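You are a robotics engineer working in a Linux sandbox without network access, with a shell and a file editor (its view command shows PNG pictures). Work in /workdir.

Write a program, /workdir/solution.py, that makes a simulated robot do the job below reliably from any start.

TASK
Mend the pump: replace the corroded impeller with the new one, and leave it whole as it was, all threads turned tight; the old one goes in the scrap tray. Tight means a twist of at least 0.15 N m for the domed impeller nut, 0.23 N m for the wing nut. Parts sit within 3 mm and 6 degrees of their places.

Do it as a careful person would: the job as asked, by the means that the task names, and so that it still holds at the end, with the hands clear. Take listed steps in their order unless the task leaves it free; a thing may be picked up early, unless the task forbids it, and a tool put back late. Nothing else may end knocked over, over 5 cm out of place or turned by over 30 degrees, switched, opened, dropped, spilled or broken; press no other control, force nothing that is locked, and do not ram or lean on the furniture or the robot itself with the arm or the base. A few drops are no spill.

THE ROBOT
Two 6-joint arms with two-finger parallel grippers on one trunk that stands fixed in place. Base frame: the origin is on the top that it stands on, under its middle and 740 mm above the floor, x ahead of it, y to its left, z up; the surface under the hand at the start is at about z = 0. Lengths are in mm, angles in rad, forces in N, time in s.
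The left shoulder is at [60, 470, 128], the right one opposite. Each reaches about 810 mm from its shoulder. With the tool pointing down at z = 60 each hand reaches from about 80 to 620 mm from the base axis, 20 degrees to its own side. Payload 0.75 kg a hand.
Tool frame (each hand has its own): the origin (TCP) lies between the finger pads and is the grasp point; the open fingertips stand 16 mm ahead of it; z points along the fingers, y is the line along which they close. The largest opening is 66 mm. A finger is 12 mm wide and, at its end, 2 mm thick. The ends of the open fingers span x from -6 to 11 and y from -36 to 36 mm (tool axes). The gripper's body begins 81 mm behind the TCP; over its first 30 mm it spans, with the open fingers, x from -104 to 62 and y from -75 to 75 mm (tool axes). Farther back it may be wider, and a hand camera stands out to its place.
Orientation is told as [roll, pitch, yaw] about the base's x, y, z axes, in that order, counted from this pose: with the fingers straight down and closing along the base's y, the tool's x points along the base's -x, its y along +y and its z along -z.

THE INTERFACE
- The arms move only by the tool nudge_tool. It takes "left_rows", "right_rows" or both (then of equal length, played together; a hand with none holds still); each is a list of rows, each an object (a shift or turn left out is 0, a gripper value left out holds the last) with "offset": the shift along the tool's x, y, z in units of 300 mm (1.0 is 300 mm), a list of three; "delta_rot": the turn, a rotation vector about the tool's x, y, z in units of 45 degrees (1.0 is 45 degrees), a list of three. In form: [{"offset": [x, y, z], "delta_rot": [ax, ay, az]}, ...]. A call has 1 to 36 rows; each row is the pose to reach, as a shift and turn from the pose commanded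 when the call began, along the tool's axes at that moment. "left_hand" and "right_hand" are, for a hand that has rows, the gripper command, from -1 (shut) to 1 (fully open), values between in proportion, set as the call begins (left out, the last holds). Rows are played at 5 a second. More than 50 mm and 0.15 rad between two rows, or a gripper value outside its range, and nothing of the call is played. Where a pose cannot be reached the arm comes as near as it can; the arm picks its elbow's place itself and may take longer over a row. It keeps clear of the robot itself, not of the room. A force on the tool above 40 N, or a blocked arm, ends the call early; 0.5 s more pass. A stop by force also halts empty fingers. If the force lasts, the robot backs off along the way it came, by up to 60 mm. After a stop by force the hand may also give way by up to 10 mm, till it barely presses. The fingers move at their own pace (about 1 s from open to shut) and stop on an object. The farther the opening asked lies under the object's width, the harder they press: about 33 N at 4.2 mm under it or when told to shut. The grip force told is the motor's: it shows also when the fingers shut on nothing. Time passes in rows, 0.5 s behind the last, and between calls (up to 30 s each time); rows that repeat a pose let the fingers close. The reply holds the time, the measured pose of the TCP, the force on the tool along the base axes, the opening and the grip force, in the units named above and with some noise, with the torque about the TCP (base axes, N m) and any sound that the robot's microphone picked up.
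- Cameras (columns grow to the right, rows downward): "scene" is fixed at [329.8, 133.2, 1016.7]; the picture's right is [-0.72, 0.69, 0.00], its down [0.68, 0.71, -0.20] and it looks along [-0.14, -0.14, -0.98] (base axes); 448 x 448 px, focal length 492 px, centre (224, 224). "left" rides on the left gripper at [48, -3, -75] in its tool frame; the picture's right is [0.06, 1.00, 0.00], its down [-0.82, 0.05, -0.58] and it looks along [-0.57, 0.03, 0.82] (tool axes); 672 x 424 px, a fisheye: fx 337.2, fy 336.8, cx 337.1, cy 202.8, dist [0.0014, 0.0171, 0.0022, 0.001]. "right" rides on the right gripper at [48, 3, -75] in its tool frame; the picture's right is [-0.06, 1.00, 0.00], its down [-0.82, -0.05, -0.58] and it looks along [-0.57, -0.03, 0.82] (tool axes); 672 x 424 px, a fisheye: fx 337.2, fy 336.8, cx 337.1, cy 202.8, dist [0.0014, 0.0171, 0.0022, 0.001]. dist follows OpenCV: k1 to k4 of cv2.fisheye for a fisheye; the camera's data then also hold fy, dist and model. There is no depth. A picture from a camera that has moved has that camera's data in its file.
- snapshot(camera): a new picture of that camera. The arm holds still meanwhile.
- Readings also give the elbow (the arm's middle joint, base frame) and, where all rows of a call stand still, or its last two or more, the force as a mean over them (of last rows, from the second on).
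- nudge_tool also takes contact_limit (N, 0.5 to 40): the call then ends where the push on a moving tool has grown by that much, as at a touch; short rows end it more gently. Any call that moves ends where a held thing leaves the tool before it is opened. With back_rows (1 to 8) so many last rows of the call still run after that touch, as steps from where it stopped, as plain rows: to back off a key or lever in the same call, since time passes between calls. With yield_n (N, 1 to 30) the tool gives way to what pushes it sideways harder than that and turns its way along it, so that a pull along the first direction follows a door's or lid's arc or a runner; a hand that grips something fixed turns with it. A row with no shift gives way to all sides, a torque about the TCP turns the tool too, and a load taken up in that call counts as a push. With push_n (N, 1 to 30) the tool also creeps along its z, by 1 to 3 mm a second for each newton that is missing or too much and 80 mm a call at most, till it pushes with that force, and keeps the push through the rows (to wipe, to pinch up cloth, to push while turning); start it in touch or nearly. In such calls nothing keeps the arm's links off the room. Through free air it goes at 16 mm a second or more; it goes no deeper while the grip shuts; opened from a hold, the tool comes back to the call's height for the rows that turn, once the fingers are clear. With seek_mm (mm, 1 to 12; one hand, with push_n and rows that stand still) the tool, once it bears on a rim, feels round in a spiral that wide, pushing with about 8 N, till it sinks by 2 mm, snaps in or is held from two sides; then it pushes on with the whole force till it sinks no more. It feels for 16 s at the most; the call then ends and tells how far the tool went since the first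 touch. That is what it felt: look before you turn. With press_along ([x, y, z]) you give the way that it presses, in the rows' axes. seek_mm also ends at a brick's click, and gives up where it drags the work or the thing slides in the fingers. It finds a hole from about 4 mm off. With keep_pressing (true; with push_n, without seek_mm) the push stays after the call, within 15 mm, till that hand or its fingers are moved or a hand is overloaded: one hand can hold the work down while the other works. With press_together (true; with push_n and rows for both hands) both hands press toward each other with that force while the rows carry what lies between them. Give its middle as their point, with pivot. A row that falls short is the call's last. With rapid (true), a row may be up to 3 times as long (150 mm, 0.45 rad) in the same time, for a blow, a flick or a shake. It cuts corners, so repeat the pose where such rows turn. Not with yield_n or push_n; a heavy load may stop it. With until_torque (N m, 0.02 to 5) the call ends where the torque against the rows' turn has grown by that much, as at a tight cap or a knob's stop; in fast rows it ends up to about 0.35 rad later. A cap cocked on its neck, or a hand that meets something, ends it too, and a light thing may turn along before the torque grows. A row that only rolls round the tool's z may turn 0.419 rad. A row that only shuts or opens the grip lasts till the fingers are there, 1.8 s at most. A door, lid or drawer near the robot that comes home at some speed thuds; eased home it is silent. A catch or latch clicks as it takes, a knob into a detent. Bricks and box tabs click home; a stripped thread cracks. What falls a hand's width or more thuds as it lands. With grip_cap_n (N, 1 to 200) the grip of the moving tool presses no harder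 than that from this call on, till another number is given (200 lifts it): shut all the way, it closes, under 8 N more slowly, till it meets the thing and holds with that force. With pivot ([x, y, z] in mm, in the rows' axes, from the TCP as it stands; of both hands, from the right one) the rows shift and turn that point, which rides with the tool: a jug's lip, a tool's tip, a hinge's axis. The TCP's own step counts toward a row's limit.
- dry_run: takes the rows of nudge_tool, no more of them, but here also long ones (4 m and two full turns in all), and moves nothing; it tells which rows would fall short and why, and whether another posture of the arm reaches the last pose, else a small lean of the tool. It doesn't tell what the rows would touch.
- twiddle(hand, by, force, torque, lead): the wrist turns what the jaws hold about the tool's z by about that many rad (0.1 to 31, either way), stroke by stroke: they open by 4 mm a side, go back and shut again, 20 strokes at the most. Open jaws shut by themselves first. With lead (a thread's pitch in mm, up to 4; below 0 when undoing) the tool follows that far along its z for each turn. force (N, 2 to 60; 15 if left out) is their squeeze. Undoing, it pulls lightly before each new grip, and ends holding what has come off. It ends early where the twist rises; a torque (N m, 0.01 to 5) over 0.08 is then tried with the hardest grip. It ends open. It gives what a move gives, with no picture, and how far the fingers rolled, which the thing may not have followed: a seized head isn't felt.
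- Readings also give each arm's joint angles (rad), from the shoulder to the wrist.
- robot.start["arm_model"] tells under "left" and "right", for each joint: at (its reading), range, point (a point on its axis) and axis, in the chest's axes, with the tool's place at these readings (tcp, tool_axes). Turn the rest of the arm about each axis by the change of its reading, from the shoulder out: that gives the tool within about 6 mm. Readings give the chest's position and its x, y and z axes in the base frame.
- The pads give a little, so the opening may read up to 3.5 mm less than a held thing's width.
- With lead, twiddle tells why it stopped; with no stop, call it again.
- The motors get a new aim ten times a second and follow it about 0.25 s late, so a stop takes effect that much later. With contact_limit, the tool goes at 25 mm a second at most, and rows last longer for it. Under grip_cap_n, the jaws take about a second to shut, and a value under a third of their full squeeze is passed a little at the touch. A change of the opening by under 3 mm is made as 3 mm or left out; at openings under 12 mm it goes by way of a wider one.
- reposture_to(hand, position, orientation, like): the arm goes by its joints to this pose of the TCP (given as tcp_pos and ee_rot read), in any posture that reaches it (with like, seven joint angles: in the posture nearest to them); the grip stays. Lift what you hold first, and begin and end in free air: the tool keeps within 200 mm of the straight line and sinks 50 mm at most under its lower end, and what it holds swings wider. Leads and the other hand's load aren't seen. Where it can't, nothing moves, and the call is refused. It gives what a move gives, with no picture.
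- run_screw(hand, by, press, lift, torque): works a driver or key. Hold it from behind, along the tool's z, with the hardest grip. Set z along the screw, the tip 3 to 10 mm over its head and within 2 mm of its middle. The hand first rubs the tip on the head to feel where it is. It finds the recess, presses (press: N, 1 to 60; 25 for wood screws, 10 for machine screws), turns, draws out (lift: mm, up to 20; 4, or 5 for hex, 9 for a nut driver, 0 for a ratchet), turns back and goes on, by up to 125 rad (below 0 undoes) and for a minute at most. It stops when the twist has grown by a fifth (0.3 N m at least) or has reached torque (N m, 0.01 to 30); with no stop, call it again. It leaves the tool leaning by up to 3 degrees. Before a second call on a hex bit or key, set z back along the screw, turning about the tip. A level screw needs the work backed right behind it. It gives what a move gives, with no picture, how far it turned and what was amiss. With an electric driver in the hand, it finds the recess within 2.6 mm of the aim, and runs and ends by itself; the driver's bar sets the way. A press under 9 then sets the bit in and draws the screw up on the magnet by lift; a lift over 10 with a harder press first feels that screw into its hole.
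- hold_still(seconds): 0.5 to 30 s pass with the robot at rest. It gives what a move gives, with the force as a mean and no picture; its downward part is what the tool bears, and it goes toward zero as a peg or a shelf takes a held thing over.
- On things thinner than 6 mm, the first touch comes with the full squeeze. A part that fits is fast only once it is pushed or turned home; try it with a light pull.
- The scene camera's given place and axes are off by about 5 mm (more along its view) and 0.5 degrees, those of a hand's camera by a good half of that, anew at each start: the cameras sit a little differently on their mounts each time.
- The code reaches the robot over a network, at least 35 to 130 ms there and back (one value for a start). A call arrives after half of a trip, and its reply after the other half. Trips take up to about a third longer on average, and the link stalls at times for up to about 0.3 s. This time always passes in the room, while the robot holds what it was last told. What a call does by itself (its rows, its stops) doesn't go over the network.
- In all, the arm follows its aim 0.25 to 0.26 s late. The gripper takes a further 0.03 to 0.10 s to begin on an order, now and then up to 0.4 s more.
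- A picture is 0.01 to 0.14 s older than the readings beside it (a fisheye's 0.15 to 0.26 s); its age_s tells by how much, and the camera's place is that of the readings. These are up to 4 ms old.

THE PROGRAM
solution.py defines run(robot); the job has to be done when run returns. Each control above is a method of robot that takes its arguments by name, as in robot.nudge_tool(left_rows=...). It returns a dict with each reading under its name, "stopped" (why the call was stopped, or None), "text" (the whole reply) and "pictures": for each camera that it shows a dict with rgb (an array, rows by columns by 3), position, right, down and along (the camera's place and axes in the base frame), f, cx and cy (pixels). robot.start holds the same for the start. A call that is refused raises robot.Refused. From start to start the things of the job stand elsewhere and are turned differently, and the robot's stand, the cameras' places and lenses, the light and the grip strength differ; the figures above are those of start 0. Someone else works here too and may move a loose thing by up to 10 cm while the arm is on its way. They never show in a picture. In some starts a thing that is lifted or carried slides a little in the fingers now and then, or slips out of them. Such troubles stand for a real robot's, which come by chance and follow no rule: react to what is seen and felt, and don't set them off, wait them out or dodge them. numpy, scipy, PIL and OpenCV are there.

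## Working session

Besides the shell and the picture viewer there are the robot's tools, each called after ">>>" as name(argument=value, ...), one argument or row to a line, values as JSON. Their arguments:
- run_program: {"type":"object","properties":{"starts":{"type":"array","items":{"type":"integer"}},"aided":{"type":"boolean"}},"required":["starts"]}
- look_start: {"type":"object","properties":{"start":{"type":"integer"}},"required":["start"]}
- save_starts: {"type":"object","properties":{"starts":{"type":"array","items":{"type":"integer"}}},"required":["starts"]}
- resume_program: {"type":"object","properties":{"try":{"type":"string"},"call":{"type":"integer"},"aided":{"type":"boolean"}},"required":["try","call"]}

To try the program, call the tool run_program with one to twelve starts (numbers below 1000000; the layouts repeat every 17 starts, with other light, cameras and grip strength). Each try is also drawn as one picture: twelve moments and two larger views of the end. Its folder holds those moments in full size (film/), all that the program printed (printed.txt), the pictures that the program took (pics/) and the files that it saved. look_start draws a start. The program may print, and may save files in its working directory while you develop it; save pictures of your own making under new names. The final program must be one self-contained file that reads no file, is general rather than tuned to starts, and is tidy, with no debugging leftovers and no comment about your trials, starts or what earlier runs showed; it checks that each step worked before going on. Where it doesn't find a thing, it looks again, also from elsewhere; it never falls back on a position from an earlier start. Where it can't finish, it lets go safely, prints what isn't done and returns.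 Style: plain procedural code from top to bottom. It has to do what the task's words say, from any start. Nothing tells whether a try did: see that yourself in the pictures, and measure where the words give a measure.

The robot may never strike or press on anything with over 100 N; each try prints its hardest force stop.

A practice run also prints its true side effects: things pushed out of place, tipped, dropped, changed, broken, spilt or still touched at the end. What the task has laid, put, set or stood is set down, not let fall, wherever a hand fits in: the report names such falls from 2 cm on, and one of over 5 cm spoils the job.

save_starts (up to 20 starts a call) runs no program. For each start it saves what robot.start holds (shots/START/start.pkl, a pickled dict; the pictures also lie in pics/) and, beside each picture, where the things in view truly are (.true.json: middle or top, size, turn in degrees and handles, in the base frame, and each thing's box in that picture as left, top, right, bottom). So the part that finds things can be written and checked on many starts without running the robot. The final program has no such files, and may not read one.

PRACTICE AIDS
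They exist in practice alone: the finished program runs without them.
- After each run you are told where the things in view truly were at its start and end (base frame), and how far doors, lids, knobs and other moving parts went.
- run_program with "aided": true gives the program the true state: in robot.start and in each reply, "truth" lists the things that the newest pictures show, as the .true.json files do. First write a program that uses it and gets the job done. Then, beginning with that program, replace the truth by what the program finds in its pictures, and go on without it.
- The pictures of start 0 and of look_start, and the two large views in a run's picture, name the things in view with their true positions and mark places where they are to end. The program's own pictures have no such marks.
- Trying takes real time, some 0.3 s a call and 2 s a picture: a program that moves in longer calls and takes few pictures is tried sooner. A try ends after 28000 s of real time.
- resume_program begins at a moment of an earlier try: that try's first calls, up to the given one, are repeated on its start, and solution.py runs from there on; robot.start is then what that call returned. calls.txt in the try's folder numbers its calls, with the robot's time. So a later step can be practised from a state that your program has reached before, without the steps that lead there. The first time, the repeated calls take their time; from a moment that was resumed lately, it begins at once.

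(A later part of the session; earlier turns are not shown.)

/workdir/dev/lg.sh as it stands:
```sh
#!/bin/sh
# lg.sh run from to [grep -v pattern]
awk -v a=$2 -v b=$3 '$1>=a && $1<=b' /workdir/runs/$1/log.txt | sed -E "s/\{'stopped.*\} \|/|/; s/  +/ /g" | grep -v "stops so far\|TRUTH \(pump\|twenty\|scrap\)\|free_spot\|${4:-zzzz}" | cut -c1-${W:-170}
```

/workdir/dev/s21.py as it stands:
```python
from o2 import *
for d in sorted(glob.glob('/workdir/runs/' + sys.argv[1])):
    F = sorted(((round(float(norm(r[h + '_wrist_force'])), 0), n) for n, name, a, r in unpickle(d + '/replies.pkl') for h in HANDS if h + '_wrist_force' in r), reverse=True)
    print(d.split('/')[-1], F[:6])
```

>>> run_program(
  starts=[300,301,302,303,304,305,306,307,308,309,310,311],
  aided=true,
)

```text
start 300: the program ran to its end; ended at 1181 s after 648 calls; force stops 0; side effects: none; picture: runs/048_start300/film.png
truly, at the start (base frame, mm): new impeller middle [279.0, 10.0, 10.0], turned -32.0 degrees; blue pump casing middle [128.0, -20.0, 125.0], turned 90.0 degrees; domed impeller nut middle [140.0, -20.0, 136.0], turned 90.0 degrees; wing nut middle [140.0, -78.0, 138.0], turned 90.0 degrees; wing nut middle [140.0, 38.0, 138.0], turned 90.0 degrees; corroded impeller middle [140.0, -20.0, 117.0], turned 90.0 degrees; scrap top [170.0, 187.0, 4.0], turned 66.0 degrees; scrap tray middle [170.0, 187.0, 16.0], turned 66.0 degrees
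truly, at the end (base frame, mm): new impeller middle [140.0, -20.0, 117.0], turned 89.0 degrees; blue pump casing middle [128.0, -20.0, 125.0], turned 89.0 degrees; domed impeller nut middle [140.0, -20.0, 136.0], turned 103.0 degrees; wing nut middle [140.0, -78.0, 138.0], turned -69.0 degrees; wing nut middle [140.0, 38.0, 138.0], turned -83.0 degrees; corroded impeller middle [164.0, 191.0, 14.0], turned 120.0 degrees; scrap top [170.0, 187.0, 4.0], turned 66.0 degrees; scrap tray middle [170.0, 187.0, 16.0], turned 66.0 degrees
[192] Mishap: it does not come to stand.
[648] The pump is mended.
end t 1181.0 calls 648 cpu 85

start 301: the program ran to its end; ended at 1250 s after 696 calls; force stops 0; side effects: none; picture: runs/048_start301/film.png
truly, at the start (base frame, mm): new impeller middle [282.0, 258.0, 10.0], turned 14.0 degrees; blue pump casing middle [128.0, -20.0, 125.0], turned 90.0 degrees; domed impeller nut middle [140.0, -20.0, 136.0], turned 90.0 degrees; wing nut middle [140.0, -78.0, 138.0], turned 90.0 degrees; wing nut middle [140.0, 38.0, 138.0], turned 90.0 degrees; corroded impeller middle [140.0, -20.0, 117.0], turned 90.0 degrees; scrap top [115.0, 173.0, 4.0], turned 130.0 degrees; scrap tray middle [115.0, 173.0, 16.0], turned 130.0 degrees
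truly, at the end (base frame, mm): new impeller middle [140.0, -20.0, 117.0], turned 88.0 degrees; blue pump casing middle [129.0, -19.0, 125.0], turned 90.0 degrees; domed impeller nut middle [140.0, -20.0, 136.0], turned 100.0 degrees; wing nut middle [140.0, -78.0, 138.0], turned -69.0 degrees; wing nut middle [140.0, 38.0, 138.0], turned -54.0 degrees; corroded impeller middle [119.0, 179.0, 14.0], turned 89.0 degrees; scrap top [115.0, 173.0, 4.0], turned 130.0 degrees; scrap tray middle [115.0, 173.0, 16.0], turned 130.0 degrees
[442] Mishap: the casing is not where it was.
[696] The pump is mended.
end t 1249.6 calls 696 cpu 90

start 302: the program ran to its end; ended at 1166 s after 604 calls; force stops 0; side effects: none; picture: runs/048_start302/film.png
truly, at the start (base frame, mm): new impeller middle [174.0, 224.0, 10.0], turned 54.0 degrees; blue pump casing middle [172.0, 70.0, 125.0], turned -90.0 degrees; domed impeller nut middle [160.0, 70.0, 136.0], turned -90.0 degrees; wing nut middle [160.0, 128.0, 138.0], turned -90.0 degrees; wing nut middle [160.0, 12.0, 138.0], turned -90.0 degrees; corroded impeller middle [160.0, 70.0, 117.0], turned -90.0 degrees; scrap top [167.0, -306.0, 4.0], turned -62.0 degrees; pump leaflet middle [430.0, 74.0, 133.0], turned -106.0 degrees; scrap tray middle [167.0, -306.0, 16.0], turned -62.0 degrees; twenty tooth gear middle [400.0, 350.0, 10.0], turned -82.0 degrees
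truly, at the end (base frame, mm): blue pump casing middle [172.0, 69.0, 125.0], turned -90.0 degrees; domed impeller nut middle [160.0, 70.0, 136.0], turned -34.0 degrees; wing nut middle [160.0, 128.0, 138.0], turned 24.0 degrees; wing nut middle [160.0, 12.0, 138.0], turned 13.0 degrees; corroded impeller middle [170.0, -311.0, 14.0], turned -149.0 degrees; scrap top [167.0, -306.0, 4.0], turned -62.0 degrees; twenty tooth gear middle [400.0, 350.0, 10.0], turned -82.0 degrees; scrap tray middle [167.0, -306.0, 16.0], turned -62.0 degrees; pump leaflet middle [430.0, 74.0, 133.0], turned -106.0 degrees
[604] The pump is mended.
end t 1166.3 calls 604 cpu 81

start 303: the program ran to its end; ended at 1487 s after 804 calls; force stops 0; side effects: none; picture: runs/048_start303/film.png
truly, at the start (base frame, mm): new impeller middle [77.0, -154.0, 10.0], turned -30.0 degrees; blue pump casing middle [172.0, -30.0, 125.0], turned -90.0 degrees; domed impeller nut middle [160.0, -30.0, 136.0], turned -90.0 degrees; wing nut middle [160.0, 28.0, 138.0], turned -90.0 degrees; wing nut middle [160.0, -88.0, 138.0], turned -90.0 degrees; scrap top [138.0, -304.0, 4.0], turned -110.0 degrees; scrap tray middle [138.0, -304.0, 16.0], turned -110.0 degrees; twenty tooth gear middle [400.0, 250.0, 10.0], turned -82.0 degrees
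truly, at the end (base frame, mm): new impeller middle [160.0, -30.0, 117.0], turned -91.0 degrees; blue pump casing middle [172.0, -30.0, 125.0], turned -90.0 degrees; domed impeller nut middle [160.0, -30.0, 136.0], turned -21.0 degrees; wing nut middle [160.0, 28.0, 138.0], turned -2.0 degrees; wing nut middle [160.0, -88.0, 138.0], turned 156.0 degrees; corroded impeller middle [138.0, -311.0, 14.0], turned -62.0 degrees; scrap top [138.0, -304.0, 4.0], turned -110.0 degrees; twenty tooth gear middle [400.0, 250.0, 10.0], turned -82.0 degrees; scrap tray middle [138.0, -304.0, 16.0], turned -110.0 degrees; pump leaflet middle [476.0, -115.0, 133.0], turned -79.0 degrees
[538] Mishap: it does not sit on its seat.
[804] The pump is mended.
end t 1487.3 calls 804 cpu 87

start 304: the program ran to its end; ended at 1173 s after 619 calls; force stops 0; side effects: none; picture: runs/048_start304/film.png
truly, at the start (base frame, mm): new impeller middle [197.0, -77.0, 10.0], turned 7.0 degrees; blue pump casing middle [172.0, 70.0, 125.0], turned -90.0 degrees; domed impeller nut middle [160.0, 70.0, 136.0], turned -90.0 degrees; wing nut middle [160.0, 128.0, 138.0], turned -90.0 degrees; wing nut middle [160.0, 12.0, 138.0], turned -90.0 degrees; scrap top [50.0, -182.0, 4.0], turned -29.0 degrees; pump leaflet middle [410.0, -13.0, 133.0], turned -80.0 degrees; twenty tooth gear middle [400.0, 350.0, 10.0], turned -82.0 degrees; scrap tray middle [50.0, -182.0, 16.0], turned -29.0 degrees
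truly, at the end (base frame, mm): blue pump casing middle [171.0, 70.0, 125.0], turned -90.0 degrees; domed impeller nut middle [160.0, 70.0, 136.0], turned 25.0 degrees; wing nut middle [160.0, 128.0, 138.0], turned -122.0 degrees; wing nut middle [160.0, 12.0, 138.0], turned -159.0 degrees; corroded impeller middle [56.0, -180.0, 14.0], turned -121.0 degrees; scrap top [50.0, -182.0, 4.0], turned -29.0 degrees; twenty tooth gear middle [400.0, 350.0, 10.0], turned -82.0 degrees
[88] Mishap: the wing nut slipped out of the fingers.
[619] The pump is mended.
end t 1173.4 calls 619 cpu 86

start 305: the program ran to its end; ended at 1187 s after 645 calls; force stops 0; side effects: none; picture: runs/048_start305/film.png
truly, at the start (base frame, mm): new impeller middle [162.0, 134.0, 10.0], turned 163.0 degrees; blue pump casing middle [78.0, -70.0, 125.0], turned 90.0 degrees; domed impeller nut middle [90.0, -70.0, 136.0], turned 90.0 degrees; wing nut middle [90.0, -128.0, 138.0], turned 90.0 degrees; wing nut middle [90.0, -12.0, 138.0], turned 90.0 degrees; scrap top [11.0, 268.0, 4.0], turned 83.0 degrees; scrap tray middle [11.0, 268.0, 16.0], turned 83.0 degrees
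truly, at the end (base frame, mm): new impeller middle [90.0, -70.0, 117.0], turned 88.0 degrees; blue pump casing middle [79.0, -69.0, 125.0], turned 90.0 degrees; domed impeller nut middle [90.0, -70.0, 136.0], turned 82.0 degrees; wing nut middle [90.0, -128.0, 138.0], turned 117.0 degrees; wing nut middle [90.0, -12.0, 138.0], turned 99.0 degrees; corroded impeller middle [18.0, 266.0, 14.0], turned 124.0 degrees; scrap top [11.0, 268.0, 4.0], turned 83.0 degrees; scrap tray middle [11.0, 268.0, 16.0], turned 83.0 degrees
[424] Mishap: the casing is not where it was.
[645] The pump is mended.
end t 1186.8 calls 645 cpu 83

start 306: the program ran to its end; ended at 1197 s after 659 calls; force stops 0; side effects: none; picture: runs/048_start306/film.png
truly, at the start (base frame, mm): new impeller middle [273.0, -111.0, 10.0], turned -17.0 degrees; blue pump casing middle [128.0, -70.0, 125.0], turned 90.0 degrees; domed impeller nut middle [140.0, -70.0, 136.0], turned 90.0 degrees; wing nut middle [140.0, -128.0, 138.0], turned 90.0 degrees; wing nut middle [140.0, -12.0, 138.0], turned 90.0 degrees; scrap top [191.0, 166.0, 4.0], turned 168.0 degrees; scrap tray middle [191.0, 166.0, 16.0], turned 168.0 degrees
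truly, at the end (base frame, mm): new impeller middle [140.0, -70.0, 117.0], turned 89.0 degrees; blue pump casing middle [129.0, -70.0, 125.0], turned 90.0 degrees; domed impeller nut middle [140.0, -70.0, 136.0], turned -126.0 degrees; wing nut middle [140.0, -128.0, 138.0], turned -77.0 degrees; wing nut middle [140.0, -12.0, 138.0], turned -72.0 degrees; corroded impeller middle [202.0, 153.0, 14.0], turned 120.0 degrees; scrap top [191.0, 166.0, 4.0], turned 168.0 degrees; scrap tray middle [191.0, 166.0, 16.0], turned 168.0 degrees
[279] Mishap: the corroded impeller slipped out of the fingers.
[307] Mishap: the new impeller lies otherwise than it seemed.
[659] The pump is mended.
end t 1197.3 calls 659 cpu 87

start 307: the program ran to its end; ended at 1141 s after 617 calls; force stops 0; side effects: none; picture: runs/048_start307/film.png
truly, at the start (base frame, mm): new impeller middle [209.0, -68.0, 10.0], turned 82.0 degrees; blue pump casing middle [172.0, 70.0, 125.0], turned -90.0 degrees; domed impeller nut middle [160.0, 70.0, 136.0], turned -90.0 degrees; wing nut middle [160.0, 128.0, 138.0], turned -90.0 degrees; wing nut middle [160.0, 12.0, 138.0], turned -90.0 degrees; corroded impeller middle [160.0, 70.0, 117.0], turned -90.0 degrees; scrap top [262.0, -269.0, 4.0], turned -115.0 degrees; pump leaflet middle [464.0, 76.0, 133.0], turned -100.0 degrees; scrap tray middle [262.0, -269.0, 16.0], turned -115.0 degrees; twenty tooth gear middle [400.0, 350.0, 10.0], turned -82.0 degrees
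truly, at the end (base frame, mm): blue pump casing middle [171.0, 69.0, 125.0], turned -91.0 degrees; domed impeller nut middle [160.0, 70.0, 136.0], turned 18.0 degrees; wing nut middle [160.0, 128.0, 138.0], turned -140.0 degrees; wing nut middle [160.0, 12.0, 138.0], turned -159.0 degrees; corroded impeller middle [257.0, -272.0, 14.0], turned -33.0 degrees; scrap top [262.0, -269.0, 4.0], turned -115.0 degrees; twenty tooth gear middle [400.0, 350.0, 10.0], turned -82.0 degrees; scrap tray middle [262.0, -269.0, 16.0], turned -115.0 degrees; pump leaflet middle [464.0, 76.0, 133.0], turned -100.0 degrees
[617] The pump is mended.
end t 1140.9 calls 617 cpu 76

start 308: the program ran to its end; ended at 1158 s after 635 calls; force stops 0; side effects: none; picture: runs/048_start308/film.png
truly, at the start (base frame, mm): new impeller middle [239.0, 283.0, 10.0], turned 107.0 degrees; blue pump casing middle [128.0, -20.0, 125.0], turned 90.0 degrees; domed impeller nut middle [140.0, -20.0, 136.0], turned 90.0 degrees; wing nut middle [140.0, -78.0, 138.0], turned 90.0 degrees; wing nut middle [140.0, 38.0, 138.0], turned 90.0 degrees; corroded impeller middle [140.0, -20.0, 117.0], turned 90.0 degrees; scrap top [67.0, 224.0, 4.0], turned 106.0 degrees; scrap tray middle [67.0, 224.0, 16.0], turned 106.0 degrees
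truly, at the end (base frame, mm): new impeller middle [140.0, -20.0, 117.0], turned 89.0 degrees; blue pump casing middle [129.0, -20.0, 125.0], turned 90.0 degrees; domed impeller nut middle [140.0, -20.0, 136.0], turned 165.0 degrees; wing nut middle [140.0, -78.0, 138.0], turned -65.0 degrees; wing nut middle [140.0, 38.0, 138.0], turned -52.0 degrees; corroded impeller middle [69.0, 224.0, 14.0], turned 62.0 degrees; scrap top [67.0, 223.0, 4.0], turned 106.0 degrees; scrap tray middle [67.0, 223.0, 16.0], turned 106.0 degrees
[635] The pump is mended.
end t 1158.1 calls 635 cpu 82

start 309: the program ran to its end; ended at 1124 s after 597 calls; force stops 0; side effects: none; picture: runs/048_start309/film.png
truly, at the start (base frame, mm): new impeller middle [39.0, -188.0, 10.0], turned 55.0 degrees; blue pump casing middle [172.0, 70.0, 125.0], turned -90.0 degrees; domed impeller nut middle [160.0, 70.0, 136.0], turned -90.0 degrees; wing nut middle [160.0, 128.0, 138.0], turned -90.0 degrees; wing nut middle [160.0, 12.0, 138.0], turned -90.0 degrees; corroded impeller middle [160.0, 70.0, 117.0], turned -90.0 degrees; scrap top [220.0, -208.0, 4.0], turned -98.0 degrees; pump leaflet middle [447.0, -51.0, 133.0], turned -79.0 degrees; scrap tray middle [220.0, -208.0, 16.0], turned -98.0 degrees; twenty tooth gear middle [400.0, 350.0, 10.0], turned -82.0 degrees
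truly, at the end (base frame, mm): blue pump casing middle [172.0, 70.0, 125.0], turned -90.0 degrees; domed impeller nut middle [160.0, 70.0, 136.0], turned 9.0 degrees; wing nut middle [160.0, 128.0, 138.0], turned -143.0 degrees; wing nut middle [160.0, 12.0, 138.0], turned 22.0 degrees; corroded impeller middle [218.0, -197.0, 14.0], turned -150.0 degrees; scrap top [220.0, -208.0, 4.0], turned -98.0 degrees; twenty tooth gear middle [400.0, 350.0, 10.0], turned -82.0 degrees; scrap tray middle [220.0, -208.0, 16.0], turned -98.0 degrees; pump leaflet middle [447.0, -51.0, 133.0], turned -79.0 degrees
[597] The pump is mended.
end t 1123.7 calls 597 cpu 77

start 310: the program ran to its end; ended at 1207 s after 656 calls; force stops 0; side effects: none; picture: runs/048_start310/film.png
truly, at the start (base frame, mm): new impeller middle [221.0, -57.0, 10.0], turned -38.0 degrees; blue pump casing middle [172.0, 70.0, 125.0], turned -90.0 degrees; domed impeller nut middle [160.0, 70.0, 136.0], turned -90.0 degrees; wing nut middle [160.0, 128.0, 138.0], turned -90.0 degrees; wing nut middle [160.0, 12.0, 138.0], turned -90.0 degrees; corroded impeller middle [160.0, 70.0, 117.0], turned -90.0 degrees; scrap top [205.0, -252.0, 4.0], turned -71.0 degrees; pump leaflet middle [449.0, -28.0, 133.0], turned -95.0 degrees; scrap tray middle [205.0, -252.0, 16.0], turned -71.0 degrees; twenty tooth gear middle [400.0, 350.0, 10.0], turned -82.0 degrees
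truly, at the end (base frame, mm): blue pump casing middle [172.0, 71.0, 125.0], turned -90.0 degrees; domed impeller nut middle [160.0, 70.0, 136.0], turned 23.0 degrees; wing nut middle [160.0, 128.0, 138.0], turned -151.0 degrees; wing nut middle [160.0, 12.0, 138.0], turned 6.0 degrees; corroded impeller middle [210.0, -255.0, 14.0], turned -147.0 degrees; scrap top [205.0, -252.0, 4.0], turned -71.0 degrees; twenty tooth gear middle [400.0, 350.0, 10.0], turned -82.0 degrees; scrap tray middle [205.0, -252.0, 16.0], turned -71.0 degrees
[656] The pump is mended.
end t 1206.5 calls 656 cpu 84

start 311: the program ran to its end; ended at 1274 s after 690 calls; force stops 0; side effects: none; picture: runs/048_start311/film.png
truly, at the start (base frame, mm): new impeller middle [19.0, -229.0, 10.0], turned -128.0 degrees; blue pump casing middle [171.0, 70.0, 125.0], turned -90.0 degrees; domed impeller nut middle [160.0, 70.0, 136.0], turned -90.0 degrees; wing nut middle [160.0, 128.0, 138.0], turned -90.0 degrees; wing nut middle [160.0, 12.0, 138.0], turned -90.0 degrees; corroded impeller middle [160.0, 70.0, 117.0], turned -90.0 degrees; scrap top [261.0, -236.0, 4.0], turned -94.0 degrees; pump leaflet middle [458.0, 12.0, 133.0], turned -89.0 degrees; scrap tray middle [261.0, -236.0, 16.0], turned -94.0 degrees; twenty tooth gear middle [400.0, 350.0, 10.0], turned -82.0 degrees
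truly, at the end (base frame, mm): blue pump casing middle [172.0, 69.0, 125.0], turned -90.0 degrees; domed impeller nut middle [160.0, 70.0, 136.0], turned 102.0 degrees; wing nut middle [160.0, 128.0, 138.0], turned -158.0 degrees; wing nut middle [160.0, 12.0, 138.0], turned 26.0 degrees; corroded impeller middle [255.0, -236.0, 14.0], turned -178.0 degrees; scrap top [261.0, -236.0, 4.0], turned -94.0 degrees; twenty tooth gear middle [400.0, 350.0, 10.0], turned -82.0 degrees; scrap tray middle [261.0, -236.0, 16.0], turned -94.0 degrees
[309] Mishap: the fingers closed to 27.0 mm instead of 22.3.
[338] Mishap: the new impeller lies otherwise than it seemed.
[690] The pump is mended.
end t 1273.9 calls 690 cpu 90
```

```bash
cd /workdir/dev; cp core.py core_048.py; cp main.py main_048.py; W=220 ./lg.sh 048_start300 178 205; echo ------; W=220 ./lg.sh 048_start303 530 575 "stroke\|shut_on"
```

```text
 178 388.5 - travel right [147.4 -21.7 181. ] yaw -0.1 lean 0.0 55 => None | r [146. -22.8 176.3] yaw -0.4 lean 1.2 q6 1.32 F [-0.2, 0.2, 1.9] T [-0.01, 0.0, 0.02] w 54.8 g 0.1
 179 388.5 fit pump pic179 score 0.67 n 239 [145.4 -21.8 -0.2] yaw 90.0 lean 0.3 off [-0.1 0.2 -0.2 -0.3 0. 0.1]
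 180 389.8 - travel right [147.3 -21.8 163. ] yaw -0.1 lean 0.0 55 => None | r [148.4 -22.3 162.7] yaw -0.4 lean 0.3 q6 1.32 F [0.4, 3.1, 1.3] T [-0.07, -0.03, -0.03] w 54.8 g 0.0
 181 389.8 fit pump pic181 score 0.65 n 229 [145.4 -21.8 0.2] yaw 90.0 lean 0.3 off [-0.2 -0. 0.2 -0.3 -0.1 0. ]
 183 392.7 - trim right [147.2 -21.9 147. ] yaw -0.1 lean 0.0 1.00 => None | miss [ 0.5 -0.1 0.1 -0.5 -0. -0.1]
 184 394.2 - shut_on right 35.30 2.50 => None r [146.6 -22.1 147. ] yaw -0.2 lean 0.4 q6 1.31 F [-0.2, 1.1, 0.3] T [-0.11, 0.02, 0.01] w 35.3 g 32.8
 185 394.2 fit CASING pic185 score 0.63 n 211 [144.9 -21.9 95.8] yaw 89.9 lean 0.5 off [-0. -0. 0.1 -0.4 -0.1 0. ]
 185 394.2 fit CASING pic185 score 0.63 n 211 [144.9 -21.9 95.8] yaw 89.9 lean 0.5 off 
 186 394.2 TRUTH blue pump casing (128.0, -20.0, 157.0, 90.0, 0)
 186 398.3 - target_now casing [ 70. -200. 0.] => [ 70. -200. 0.] yaw 90.0 lean 0.0 
 186 398.3 > put_aside casing [right]
 186 398.3 - target_now casing [ 70. -200. 0.] => [ 70. -200. 0.] yaw 90.0 lean 0.0 
 186 398.3 > hover casing [ 70. -200. 0.] yaw 90.0 lean 0.0 60
 187 398.3 TRUTH blue pump casing (53.0, -199.0, 74.0, 90.0, 4)
 187 403.7 - travel right [ 72. -200.1 110.8] yaw -0.1 lean 0.6 => None | r [ 71.7 -199.9 110.1] yaw -0.4 lean 0.5 q6 1.45 F [0.6, 1.1, -1.9] T [-0.01, -0.01, -0.01] w 35.3 g 32.8
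 188 403.7 fit CASING pic188 score 0.32 n 208 [ 69.1 -199.4 57.1] yaw 89.8 lean 0.5 off [ 0.2 0.4 -2. 0.1 -0.7 0.3]
 188 403.7 fit CASING pic188 score 0.43 n 210 [ 69.8 -200.2 52.1] yaw 90.0 lean 2.5 off 
 188 403.7 > set_down casing [ 70. -200. 0.] yaw 90.0 lean 0.0
 188 403.7 > hover casing [ 70. -200. 0.] yaw 90.0 lean 0.0 14
 189 403.7 TRUTH blue pump casing (54.0, -200.0, 30.0, 90.0, 2)
 189 405.9 - travel right [ 72. -200.1 64.8] yaw -0.1 lean 0.6 => None | r [ 71.7 -200.5 66.4] yaw 0.2 lean 0.7 q6 1.44 F [-1.1, -0.3, 1.3] T [-0.13, -0.1, -0.04] w 35.3 g 33.0
 190 405.9 TRUTH shaft seal (140.0, -20.0, 103.0, 90.0, 0)
 190 405.9 fit CASING pic190 score 0.31 n 208 [ 69.6 -199.6 12.8] yaw 90.4 lean 1.1 off [ 0.2 -0. -2.7 -0.1 -0.8 0.2]
 190 405.9 fit CASING pic190 score 0.40 n 213 [ 70.5 -199.9 8.4] yaw 90.3 lean 3.1 off 
 191 405.9 TRUTH blue pump casing (54.0, -199.0, 29.0, 90.0, 0)
 192 409.0 - press right 4.50 => None | r [ 71.6 -199.6 61.1] yaw -0.2 lean 1.2 q6 1.44 F [0.0, -8.0, 21.0] T [-0.33, 0.07, 0.08] w 35.3 g 33.4
 192 409.0 PRINT Mishap: it does not come to stand.
 192 409.0 > back_off
 193 409.0 TRUTH blue pump casing (56.0, -198.0, 75.0, 90.0, 0)
 193 411.8 - target_now casing [ 70. -200. 0.] => [ 70. -200. 0.] yaw 90.0 lean 0.0 
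 193 411.8 > put_aside casing [right]
 193 411.8 - target_now casing [ 70. -200. 0.] => [ 70. -200. 0.] yaw 90.0 lean 0.0 
 193 411.8 > hover casing [ 70. -200. 0.] yaw 90.0 lean 0.0 60
 194 411.8 TRUTH blue pump casing (55.0, -198.0, 76.0, 90.0, 0)
 194 413.3 - travel right [ 72. -200.1 110.8] yaw -0.1 lean 0.6 => None | r [ 72.5 -199.2 108.9] yaw -0.2 lean 0.9 q6 1.45 F [1.0, 0.3, -3.9] T [0.02, 0.01, 0.02] w 35.3 g 33.5
 195 413.3 fit CASING pic195 score 0.31 n 213 [ 70.9 -199. 57.7] yaw 90.0 lean 0.4 off [-0.1 -0.6 -0.3 -0.2 0.2 0.2]
 195 413.3 fit CASING pic195 score 0.63 n 211 [ 70.2 -199.5 47.9] yaw 90.0 lean 0.6 off 
 195 413.3 > set_down casing [ 70. -200. 0.] yaw 90.0 lean 0.0
 195 413.3 > hover casing [ 70. -200. 0.] yaw 90.0 lean 0.0 14
 196 413.3 TRUTH blue pump casing (56.0, -200.0, 39.0, 90.0, 1)
 196 415.3 - travel right [ 72.4 -200.3 74.9] yaw -0.2 lean 1.6 => None | r [ 74. -201. 71.6] yaw -0.2 lean 0.8 q6 1.44 F [0.0, 0.4, -1.1] T [-0.02, -0.02, -0.04] w 35.3 g 33.2
 197 415.3 fit CASING pic197 score 0.69 n 213 [ 71.5 -201.8 10.6] yaw 90.0 lean 0.7 off [-0. 0.1 0.1 -0. -0.1 0. ]
 197 415.3 fit CASING pic197 score 0.69 n 213 [ 71.5 -201.8 10.6] yaw 90.0 lean 0.7 off 
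 198 415.3 TRUTH blue pump casing (54.0, -200.0, 31.0, 90.0, 1)
 199 417.1 TRUTH blue pump casing (54.0, -199.0, 29.0, 90.0, 0)
 200 419.8 - press right 4.50 => None | r [ 72.3 -200. 60.9] yaw -0.1 lean 1.7 q6 1.42 F [-0.5, -4.6, 17.3] T [-0.37, 0.03, 0.04] w 35.3 g 33.2
 200 419.8 > release casing
 204 423.9 fit CASING pic204 score 0.74 n 236 [ 69.8 -200.1 0.5] yaw 90.0 lean 0.4 off [-0.7 -0. 0.2 -0.2 -0.4 -0.2]
 204 423.9 - see_loose pic204 casing => True 
 204 423.9 ======== step 4 lay_aside domed nut cpu 42
 204 423.9 > unscrew domed nut
 205 429.9 - travel right [144.7 -21.9 191.8] yaw 113.7 lean 0.0 35 => None | r [143.4 -21.2 187. ] yaw 114.1 lean 0.8 q6 -0.68 F [-0.4, -2.3, -2.0] T [0.07, -0.02, -0.04] w 35.3 g 0.1
------
 530 992.9 TRUTH wing nut (160.0, -88.0, 138.0, -54.0, 0)
 531 993.9 TRUTH wing nut (160.0, -88.0, 138.0, -55.0, 0)
 532 995.0 TRUTH wing nut (6.0, -168.0, 11.0, -151.0, 0)
 532 995.0 TRUTH wing nut (160.0, -88.0, 138.0, -57.0, 0)
 534 997.0 TRUTH wing nut (160.0, -88.0, 138.0, -62.0, 0)
 535 998.0 TRUTH wing nut (160.0, -88.0, 138.0, -68.0, 0)
 536 999.0 TRUTH wing nut (6.0, -168.0, 11.0, -151.0, 0)
 538 1002.3 fit WING_NUT pic538 score 0.42 n 197 [156.4 -88.1 127.3] yaw -61.9 lean 0.9 off 
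 538 1002.3 - back_on_pump pic538 wing nut => False 
 538 1002.3 PRINT Mishap: it does not sit on its seat.
 538 1002.3 > back_off
 540 1005.4 > unscrew wing nut
 541 1007.7 - travel right [156.5 -88.9 191. ] yaw 110.2 lean 0.0 42 => None | r [157. -90. 191.] yaw 110.2 lean 0.2 q6 -0.53 F [-0.9, -2.3, -0.6] T [0.04, -0.03, -0.04] w 42.4 g 0.1
 542 1007.7 fit pump pic542 score 0.63 n 375 [156.5 -30.4 -0.1] yaw -90.3 lean 0.3 off [ 0.2 0.1 -0.1 -0. 0.3 -0.4]
 542 1007.7 fit WING_NUT pic542 score 0.63 n 179 [156.1 -89.9 128.6] yaw -67.6 lean 0.9 off 
 542 1007.7 - sweep wing nut -1.18 => -1.18 
 543 1015.7 - travel right [156.4 -88.8 174. ] yaw -67.6 lean 0.0 => None | r [156.7 -87.5 174.7] yaw -67.6 lean 0.1 q6 2.57 F [1.2, -0.4, 0.9] T [-0.05, 0.01, -0.01] w 42.4 g 0.1
 544 1015.7 fit pump pic544 score 0.80 n 129 [156. -31.1 0.3] yaw -89.9 lean 0.2 off [-0.1 -0.3 0.3 -0.1 -0.2 0.1]
 545 1018.0 - trim right [156.4 -88.8 146. ] yaw -67.6 lean 0.0 1.00 => None | miss [ 0.1 0. -0.2 -0.2 0.1 0. ]
 547 1019.7 TRUTH wing nut (160.0, -88.0, 138.0, -36.0, 0)
 548 1022.5 fit WING_NUT pic548 score 0.66 n 139 [155.1 -89. 128.1] yaw -36.7 lean 0.1 off 
 551 1026.4 TRUTH wing nut (160.0, -88.0, 139.0, 112.0, 0)
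 553 1032.8 - trim right [156.4 -88.8 146.6] yaw -67.6 lean 0.0 1.00 => None | miss [-0. -0.1 -0.5 -0.1 -0. -1.2]
 555 1034.4 TRUTH wing nut (160.0, -88.0, 139.0, -68.0, 0)
 556 1036.9 TRUTH wing nut (6.0, -168.0, 11.0, -151.0, 0)
 558 1042.1 TRUTH wing nut (160.0, -88.0, 140.0, 113.0, 0)
 561 1049.8 TRUTH wing nut (160.0, -88.0, 140.0, -68.0, 0)
 562 1052.2 TRUTH wing nut (160.0, -88.0, 140.0, -67.0, 0)
 563 1055.6 TRUTH wing nut (6.0, -168.0, 11.0, -151.0, 0)
 564 1057.6 - trim right [156.4 -88.8 148.5] yaw -67.6 lean 0.0 1.00 => None | miss [ 0.3 0.6 -0. 0.4 -0.1 -1. ]
 566 1059.2 TRUTH wing nut (160.0, -88.0, 141.0, 112.0, 0)
 569 1066.6 TRUTH wing nut (160.0, -88.0, 142.0, -68.0, 0)
 570 1069.0 TRUTH wing nut (160.0, -88.0, 142.0, -67.0, 0)
 571 1072.2 TRUTH wing nut (6.0, -168.0, 11.0, -151.0, 0)
 572 1073.8 TRUTH wing nut (160.0, -88.0, 142.0, 113.0, 0)
 573 1076.2 TRUTH wing nut (160.0, -88.0, 142.0, 114.0, 0)
 575 1081.2 TRUTH wing nut (160.0, -88.0, 143.0, -66.0, 0)
```

```bash
cd /workdir/dev; W=220 ./lg.sh 048_start311 296 352 "fit KEYED\|keyed_side"; python s21.py '/workdir/runs/048_*' 2>&1 | tail -15
```

```text
 296 589.7 - travel left [309.8 399.5 320. ] yaw -0.0 lean 0.0 => None | l [306.9 405. 318.2] yaw 0.4 lean 1.2 q6 0.23 F [-1.9, -0.3, -2.2] T [-0.01, -0.02, 0.05] w 34.8 g 0.1
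 297 594.1 - travel right [154.8 58.7 169.5] yaw 58.9 lean 20.6 42 => None | r [143.7 63. 168.9] yaw 59.3 lean 21.0 q6 0.50 F [0.5, -0.6, 1.0] T [-0.05, 0.02, 0.0] w 42.2 g 0.1
 298 594.1 fit pump pic298 score 0.67 n 300 [158. 70.1 2. ] yaw -90.8 lean 0.2 off 
 299 595.9 - travel right [159.3 64.1 152.7] yaw 59.1 lean 20.6 42 => None | r [163.1 63.6 154.7] yaw 59.4 lean 20.8 q6 0.47 F [0.4, -0.3, 0.5] T [-0.03, 0.01, 0.01] w 42.2 g 0.0
 300 595.9 fit pump pic300 score 0.66 n 254 [163. 70.2 0.4] yaw -90.9 lean 0.2 off [-0. -0.1 0.4 -0. -0.2 0. ]
 308 604.9 - trim right [162.4 69.2 137.7] yaw 59.2 lean 20.6 1.00 => None | miss [ 0.4 0.5 2.6 0. -0.9 0.4]
 309 604.9 TRUTH corroded impeller (160.0, 70.0, 117.0, -83.0, 0)
 309 606.5 PRINT Mishap: the fingers closed to 27.0 mm instead of 22.3.
 309 606.5 > back_off
 310 606.5 TRUTH corroded impeller (160.0, 70.0, 117.0, -84.0, 0)
 311 608.0 TRUTH corroded impeller (160.0, 70.0, 117.0, -86.0, 0)
 311 610.6 - plan corroded impeller left [ 250.9 -241.4 4. ] => [ns, 9.40] 
 311 610.6 - plan corroded impeller right [ 250.9 -241.4 4. ] => [ns, 2.02] 
 311 610.6 > take corroded impeller right ns
 312 618.6 - travel right [163.2 56.9 169.5] yaw 89.2 lean 20.6 42 => None | r [166. 56.9 165.9] yaw 89.0 lean 20.4 q6 -0.19 F [0.6, 2.1, 0.1] T [-0.04, 0.0, 0.01] w 41.1 g 0.0
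 313 618.6 fit pump pic313 score 0.65 n 288 [163.5 70. 0.6] yaw -90.7 lean 0.4 off [-0.1 0.2 0.5 -0. -0.4 0.1]
 314 619.9 - travel right [163.3 63.3 152.7] yaw 89.2 lean 20.6 42 => None | r [165.3 61.7 157.5] yaw 89.2 lean 21.0 q6 -0.20 F [0.7, -0.4, 1.3] T [-0.03, 0.0, -0.03] w 41.1 g 0.0
 315 619.9 fit pump pic315 score 0.66 n 274 [163.4 70. 0.1] yaw -90.7 lean 0.5 off [-0.2 -0. 0.1 0. -0.5 0.1]
 319 625.2 - trim right [163.4 69. 137.7] yaw 89.2 lean 20.6 1.00 => None | miss [-0.5 -0.6 -0.8 -0.3 -0.2 0.3]
 320 626.8 - shut_on right 22.30 2.50 => None r [163.6 68.9 138.1] yaw 89.0 lean 20.8 q6 -0.19 F [-0.9, -1.4, -0.6] T [0.05, 0.05, -0.02] w 22.2 g 32.8
 321 626.8 fit IMPELLER pic321 score 0.46 n 230 [163.3 70.5 106.8] yaw -87.4 lean 0.6 off [ 0.7 0.1 -0.3 -0.1 0.5 3.4]
 321 626.8 fit IMPELLER pic321 score 0.46 n 230 [163.3 70.6 106.8] yaw -87.0 lean 1.1 off 
 322 626.8 TRUTH corroded impeller (159.0, 69.0, 143.0, -86.0, 0)
 322 630.2 - target_now corroded impeller [ 250.9 -241.4 4. ] => [ 250.9 -241.4 4. ] yaw 180.0 lean 0.0 
 322 630.2 > hover corroded impeller [ 250.9 -241.4 4. ] yaw 180.0 lean 0.0 110
 323 630.2 TRUTH corroded impeller (252.0, -241.0, 122.0, -179.0, 0)
 323 636.0 - travel right [ 249.8 -241.4 145.4] yaw -3.5 lean 20.3 => None | r [ 249. -241.8 144.1] yaw -3.5 lean 19.9 q6 1.33 F [1.2, 1.8, -0.4] T [0.01, -0.01, 0.02] w 22.2 g 32.7
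 324 636.0 fit IMPELLER pic324 score 0.51 n 234 [ 250.1 -242. 112.6] yaw 179.1 lean 0.7 off [ 0.2 0.3 0.1 -0.4 0.6 -0.9]
 324 636.0 fit IMPELLER pic324 score 0.51 n 234 [ 250.1 -242. 112.7] yaw 179.3 lean 1.0 off 
 324 636.0 > set_down corroded impeller [ 250.9 -241.4 4. ] yaw 180.0 lean 0.0
 324 636.0 > hover corroded impeller [ 250.9 -241.4 4. ] yaw 180.0 lean 0.0 14
 325 636.0 TRUTH corroded impeller (253.0, -239.0, 29.0, -178.0, 0)
 325 638.9 - travel right [ 250.2 -241. 49.3] yaw -2.6 lean 19.7 => None | r [ 250.2 -239.8 50.9] yaw -2.7 lean 19.8 q6 1.48 F [-0.6, 0.2, 0.0] T [0.0, 0.03, -0.02] w 22.2 g 33.3
 326 638.9 fit IMPELLER pic326 score 0.50 n 235 [ 250.9 -240.1 19.8] yaw 179.9 lean 0.7 off [ 0. 0.1 0. -0.2 0.4 -0.1]
 326 638.9 fit IMPELLER pic326 score 0.50 n 235 [ 251. -240.1 19.7] yaw 179.9 lean 0.8 off 
 327 638.9 TRUTH corroded impeller (253.0, -238.0, 18.0, -177.0, 1)
 328 640.7 TRUTH corroded impeller (253.0, -238.0, 14.0, -177.0, 1)
 329 642.2 TRUTH corroded impeller (255.0, -237.0, 14.0, -177.0, 0)
 330 643.6 TRUTH corroded impeller (255.0, -236.0, 14.0, -178.0, 0)
 330 645.2 - press right 4.50 => None | r [ 252.7 -236.9 34.9] yaw -2.4 lean 20.0 q6 1.52 F [-4.9, -2.7, 15.7] T [-0.14, 0.07, -0.05] w 22.2 g 33.3
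 330 645.2 > release corroded impeller
 334 649.5 fit IMPELLER pic334 score 0.55 n 325 [ 253.2 -237.3 5.1] yaw -178.7 lean 0.7 off [ 0.6 -0. 1.3 -0.7 0.3 1.2]
 334 649.5 - see_loose pic334 corroded impeller => True 
 335 649.5 ======== step 6 push_on new impeller cpu 58
 335 649.5 - plan new impeller left None => [None, inf] 
 335 649.5 - plan new impeller right None => [ns, 2.13] 
 335 649.5 > take new impeller right ns
 337 661.8 - travel right [ 25.2 -214.8 78.8] yaw -145.0 lean 20.6 42 => None | r [ 26.5 -214.2 80.8] yaw -144.9 lean 20.1 q6 -2.35 F [-0.7, -0.8, -0.4] T [-0.03, -0.03, -0.01] w 42.2 g 0.0
 338 661.8 fit WING_NUT pic338 score 0.00 n 0 [259.2 206.8 2.2] yaw 29.0 lean 0.0 off [-0. 0. 0. -0. 0. -0.]
 338 661.8 fit WING_NUT pic338 score 0.00 n 0 [258.5 288.9 1.8] yaw 60.6 lean 0.0 off [-0. -0. 0. -0. -0. 0.]
 338 661.8 fit IMPELLER pic338 score 0.57 n 327 [ 15.1 -225.1 0.4] yaw 51.5 lean 0.3 off [ 4.6 -4. -0.9 0.3 -0.2 1.5]
 338 661.8 - see_loose pic338 new impeller => True 
 338 661.8 PRINT Mishap: the new impeller lies otherwise than it seemed.
 338 661.8 > back_off
 340 666.4 - plan new impeller left None => [None, inf] 
 340 666.4 - plan new impeller right None => [ns, 1.92] 
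 340 666.4 > take new impeller right ns
 341 675.1 - travel right [ 3. -240.4 77.9] yaw 51.5 lean 20.6 42 => None | r [ 4.9 -240.1 75.6] yaw 51.6 lean 21.1 q6 1.50 F [0.1, 0.4, 0.0] T [-0.03, 0.02, 0.02] w 42.2 g 0.1
 342 675.1 TRUTH shaft seal (160.0, 70.0, 103.0, -89.0, 0)
 342 675.1 fit WING_NUT pic342 score 0.46 n 166 [260.6 209.3 18.6] yaw 30.0 lean 0.1 off [ 2.4 1.5 16.5 -0. 0.1 1. ]
 342 675.1 fit WING_NUT pic342 score 0.35 n 174 [258.1 287.9 -4.9] yaw 61.8 lean 0.1 off [-1.1 -0.1 -6.7 0. 0.1 1.2]
 342 675.1 fit IMPELLER pic342 score 0.59 n 327 [ 13.8 -224.9 2.2] yaw -127.6 lean 0.6 off [ 0.7 -1.1 1.8 -0.6 0.1 0.9]
 342 675.1 - see_loose pic342 new impeller => True 
 343 676.9 - travel right [ 9.3 -231. 47.9] yaw 52.4 lean 20.6 42 => None | r [ 8.5 -229.9 48.9] yaw 52.5 lean 20.7 q6 1.51 F [0.0, -0.7, 1.0] T [-0.06, -0.04, 0.02] w 42.2 g 0.0
 344 676.9 fit WING_NUT pic344 score 0.41 n 173 [248.7 208.7 -18.3] yaw 28.7 lean 0.1 off [ -8.3 6.8 -20.5 -0.1 -0. -0.3]
 344 676.9 fit WING_NUT pic344 score 0.40 n 180 [276.6 272. -32.6] yaw 60.8 lean 0.1 off [ -5.8 -24.1 -34.3 0. -0.1 0.3]
 344 676.9 fit IMPELLER pic344 score 0.53 n 311 [ 14.3 -225.5 2.6] yaw -127.7 lean 0.7 off [ 0.1 0.7 0.4 -0.6 -0.3 -0.2]
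 344 676.9 - see_loose pic344 new impeller => True 
 345 678.9 - trim right [ 13.2 -227. 33.3] yaw 52.3 lean 20.6 1.00 => None | miss [ 0. 0.5 -0.6 -0.2 -0.3 -0.2]
 346 680.6 - shut_on right 22.30 2.50 => None r [ 14.2 -227. 34.1] yaw 52.2 lean 20.9 q6 1.54 F [-0.1, -0.7, -0.6] T [0.01, 0.04, 0.0] w 21.8 g 33.3
 347 680.6 fit IMPELLER pic347 score 0.54 n 233 [ 15.8 -225.3 1.2] yaw -127.3 lean 0.4 off [-0.9 1.1 -1.6 0.5 0.2 0.3]
 347 680.6 fit IMPELLER pic347 score 0.55 n 233 [ 16.2 -225.3 0.7] yaw -127.3 lean 1.5 off 
 348 680.6 TRUTH new impeller (12.0, -245.0, 49.0, -128.0, 0)
 348 682.8 - target_now new impeller None => [163.5 70.9 107. ] yaw -90.8 lean 0.0 
 348 682.8 > line_up new impeller <lambda> 142.00
 349 682.8 TRUTH new impeller (160.0, 74.0, 162.0, -90.0, 1)
 349 688.5 - travel right [163.3 68.9 187.1] yaw 88.8 lean 20.7 => None | r [163.6 72. 185.5] yaw 90.0 lean 21.4 q6 -0.20 F [0.5, 0.6, 0.5] T [-0.05, 0.0, 0.04] w 21.8 g 33.1
 350 688.5 fit IMPELLER pic350 score 0.54 n 234 [163.5 74.5 152.7] yaw -90.0 lean 0.9 off [ 0.2 -0.3 -0. -0.4 -0.1 -0.5]
 350 688.5 fit IMPELLER pic350 score 0.55 n 233 [163.4 74.5 152.9] yaw -89.8 lean 1.2 off 
 350 688.5 fit pump pic350 score 0.72 n 111 [163.9 70.6 0.5] yaw -90.8 lean 0.0 off [ 0.3 0.5 0.5 -0. 0. -0. ]
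 351 688.5 TRUTH new impeller (163.0, 70.0, 154.0, -91.0, 1)
 351 690.2 - travel right [163.5 69. 178.1] yaw 89.3 lean 20.7 => None | r [166.1 69.1 177. ] yaw 89.0 lean 20.4 q6 -0.19 F [1.0, 3.1, -0.7] T [-0.05, 0.03, 0.02] w 21.8 g 33.2
 352 690.2 fit IMPELLER pic352 score 0.58 n 233 [166. 70.9 144.5] yaw -90.6 lean 0.5 off [ 0.3 -0. 0.4 -0.4 0.1 0.4]
 352 690.2 fit IMPELLER pic352 score 0.58 n 234 [166. 70.9 144.5] yaw -90.6 lean 0.6 off 
 352 690.2 fit pump pic352 score 0.67 n 114 [163.4 70.7 0.1] yaw -90.8 lean 0.1 off [-0. -0.1 0.1 0. -0.1 0. ]
```

```bash
cd /workdir/dev; cat vf.py | head -30; python vf.py 048_start303 110 538 542
```

```text
"""vf.py run half n...: the fits of these pictures"""
from o2 import *
run, half = sys.argv[1], float(sys.argv[2]); pics = pictures(run); fits = unpickle(rundir(run) + '/fits.pkl'); ims = []
size = 320
for n in map(int, sys.argv[3:]):
    p = ready(pics[n])
    for k, name, T, edges, score in [f for f in fits if f[0] == n]:
        c = apply(T, edges[:, :3].mean(0)); uv = project(p, c)[0]; s = size / (2 * (half if name not in ('pump', 'TRAY', 'CASING') else 85) * p.f[0] / norm(c))
        A = np.array([[s, 0, size / 2 - s * uv[0]], [0, s, size / 2 - s * uv[1]]])
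        im = cv2.warpAffine(np.ascontiguousarray(p.rgb[:, :, ::-1]), A, (size, size), flags=cv2.INTER_CUBIC)
        for u, v in project(p, apply(T, edges[:, :3])) @ A[:, :2].T + A[:, 2]: cv2.circle(im, (int(round(u)), int(round(v))), 1, (0, 255, 0), -1)
        cv2.putText(im, f'{n} {name} {score:.2f} {len(edges)}', (2, 14), 0, .5, (255, 255, 255)); ims.append(im)
sheet(ims, 5)
```

View /tmp/m.png

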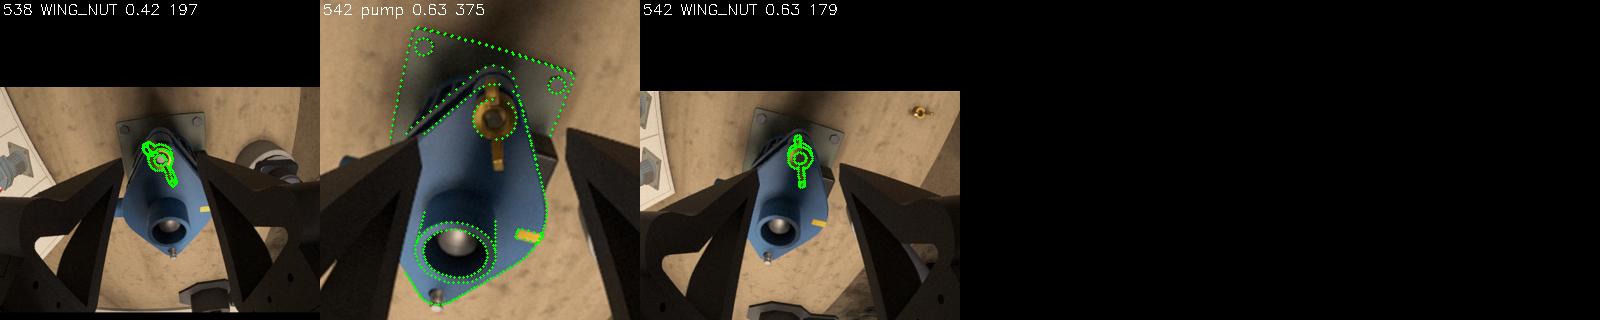

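```bash
cd /workdir/runs; for r in 039_* 046_* 048_*; do grep -B1 "back_on_pump" $r/log.txt | grep "fit " | awk -v r=$r '{printf "%s:%s ", substr($4,1,4), $7} END {print " " r}'; done
```

```text
IMPE:0.59 DOME:0.75 CASI:0.71 WING:0.63 WING:0.57  039_start19
IMPE:0.55 DOME:0.72 CASI:0.65 WING:0.59 WING:0.65  039_start28
IMPE:0.58 DOME:0.69 CASI:0.67 WING:0.64 WING:0.67  039_start29
IMPE:0.58 DOME:0.75 CASI:0.72 WING:0.51 WING:0.67  039_start45
IMPE:0.55 DOME:0.63 CASI:0.72 WING:0.65 WING:0.60  039_start46
IMPE:0.58 DOME:0.72 CASI:0.73 WING:0.62 WING:0.62  039_start50
IMPE:0.58 DOME:0.72 CASI:0.70 WING:0.51 WING:0.64  046_start104
 046_start200
IMPE:0.63 DOME:0.65 CASI:0.65 WING:0.57 WING:0.62  046_start201
IMPE:0.53 DOME:0.64 CASI:0.67 WING:0.56 WING:0.59  046_start202
IMPE:0.56 DOME:0.72 CASI:0.76 WING:0.72 WING:0.67  046_start203
IMPE:0.58 DOME:0.66 CASI:0.66 WING:0.62 WING:0.69  046_start205
IMPE:0.54 DOME:0.65 CASI:0.60 WING:0.63 WING:0.61  046_start207
IMPE:0.63 IMPE:0.61 DOME:0.72 CASI:0.75 WING:0.63 WING:0.68  046_start213
IMPE:0.65 DOME:0.71 CASI:0.68 WING:0.64 WING:0.63  046_start221
IMPE:0.55 DOME:0.68 CASI:0.68 WING:0.63 WING:0.65  046_start229
IMPE:0.64 DOME:0.73 CASI:0.70 WING:0.65 WING:0.64  046_start238
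 046_start254
IMPE:0.56 DOME:0.72 CASI:0.68 WING:0.61 WING:0.63  048_start300
IMPE:0.56 DOME:0.74 CASI:0.64 WING:0.69 WING:0.63  048_start301
IMPE:0.59 DOME:0.72 CASI:0.70 WING:0.67 WING:0.71  048_start302
IMPE:0.60 DOME:0.63 CASI:0.68 WING:0.42 WING:0.58 WING:0.69  048_start303
IMPE:0.55 DOME:0.70 CASI:0.64 WING:0.59 WING:0.71  048_start304
IMPE:0.55 DOME:0.74 CASI:0.60 WING:0.64 WING:0.66  048_start305
IMPE:0.57 IMPE:0.64 DOME:0.66 CASI:0.70 WING:0.62 WING:0.61  048_start306
IMPE:0.55 DOME:0.65 CASI:0.63 WING:0.65 WING:0.64  048_start307
IMPE:0.58 DOME:0.70 CASI:0.71 WING:0.65 WING:0.69  048_start308
IMPE:0.52 DOME:0.68 CASI:0.65 WING:0.62 WING:0.68  048_start309
IMPE:0.56 DOME:0.66 CASI:0.66 WING:0.64 WING:0.68  048_start310
IMPE:0.55 DOME:0.71 CASI:0.72 WING:0.64 WING:0.71  048_start311
```

```bash
cd /workdir/runs; for r in 039_* 046_* 048_*; do grep "PRINT Mishap" $r/log.txt | sed "s/^/$r /" | cut -c1-140; done
```

```text
039_start45  295  582.0  PRINT Mishap: the fingers closed to 27.0 mm instead of 22.3.
039_start45  496  908.6  PRINT Mishap: the wing nut slipped out of the fingers.
046_start200  268  578.1  PRINT Mishap: the corroded impeller slipped out of the fingers.
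046_start201  519  920.5  PRINT Mishap: the wing nut has slid in the fingers.
046_start201  521  926.0  PRINT Mishap: the wing nut slipped out of the fingers.
046_start213  296  610.0  PRINT Mishap: the corroded impeller slipped out of the fingers.
046_start254  154  347.9  PRINT Mishap: the wing nut slipped out of the fingers.
046_start254  266  565.2  PRINT Mishap: the corroded impeller slipped out of the fingers.
048_start300  192  409.0  PRINT Mishap: it does not come to stand.
048_start301  442  831.2  PRINT Mishap: the casing is not where it was.
048_start303  538 1002.3  PRINT Mishap: it does not sit on its seat.
048_start304   88  214.8  PRINT Mishap: the wing nut slipped out of the fingers.
048_start305  424  805.4  PRINT Mishap: the casing is not where it was.
048_start306  279  565.6  PRINT Mishap: the corroded impeller slipped out of the fingers.
048_start306  307  620.5  PRINT Mishap: the new impeller lies otherwise than it seemed.
048_start311  309  606.5  PRINT Mishap: the fingers closed to 27.0 mm instead of 22.3.
048_start311  338  661.8  PRINT Mishap: the new impeller lies otherwise than it seemed.
```

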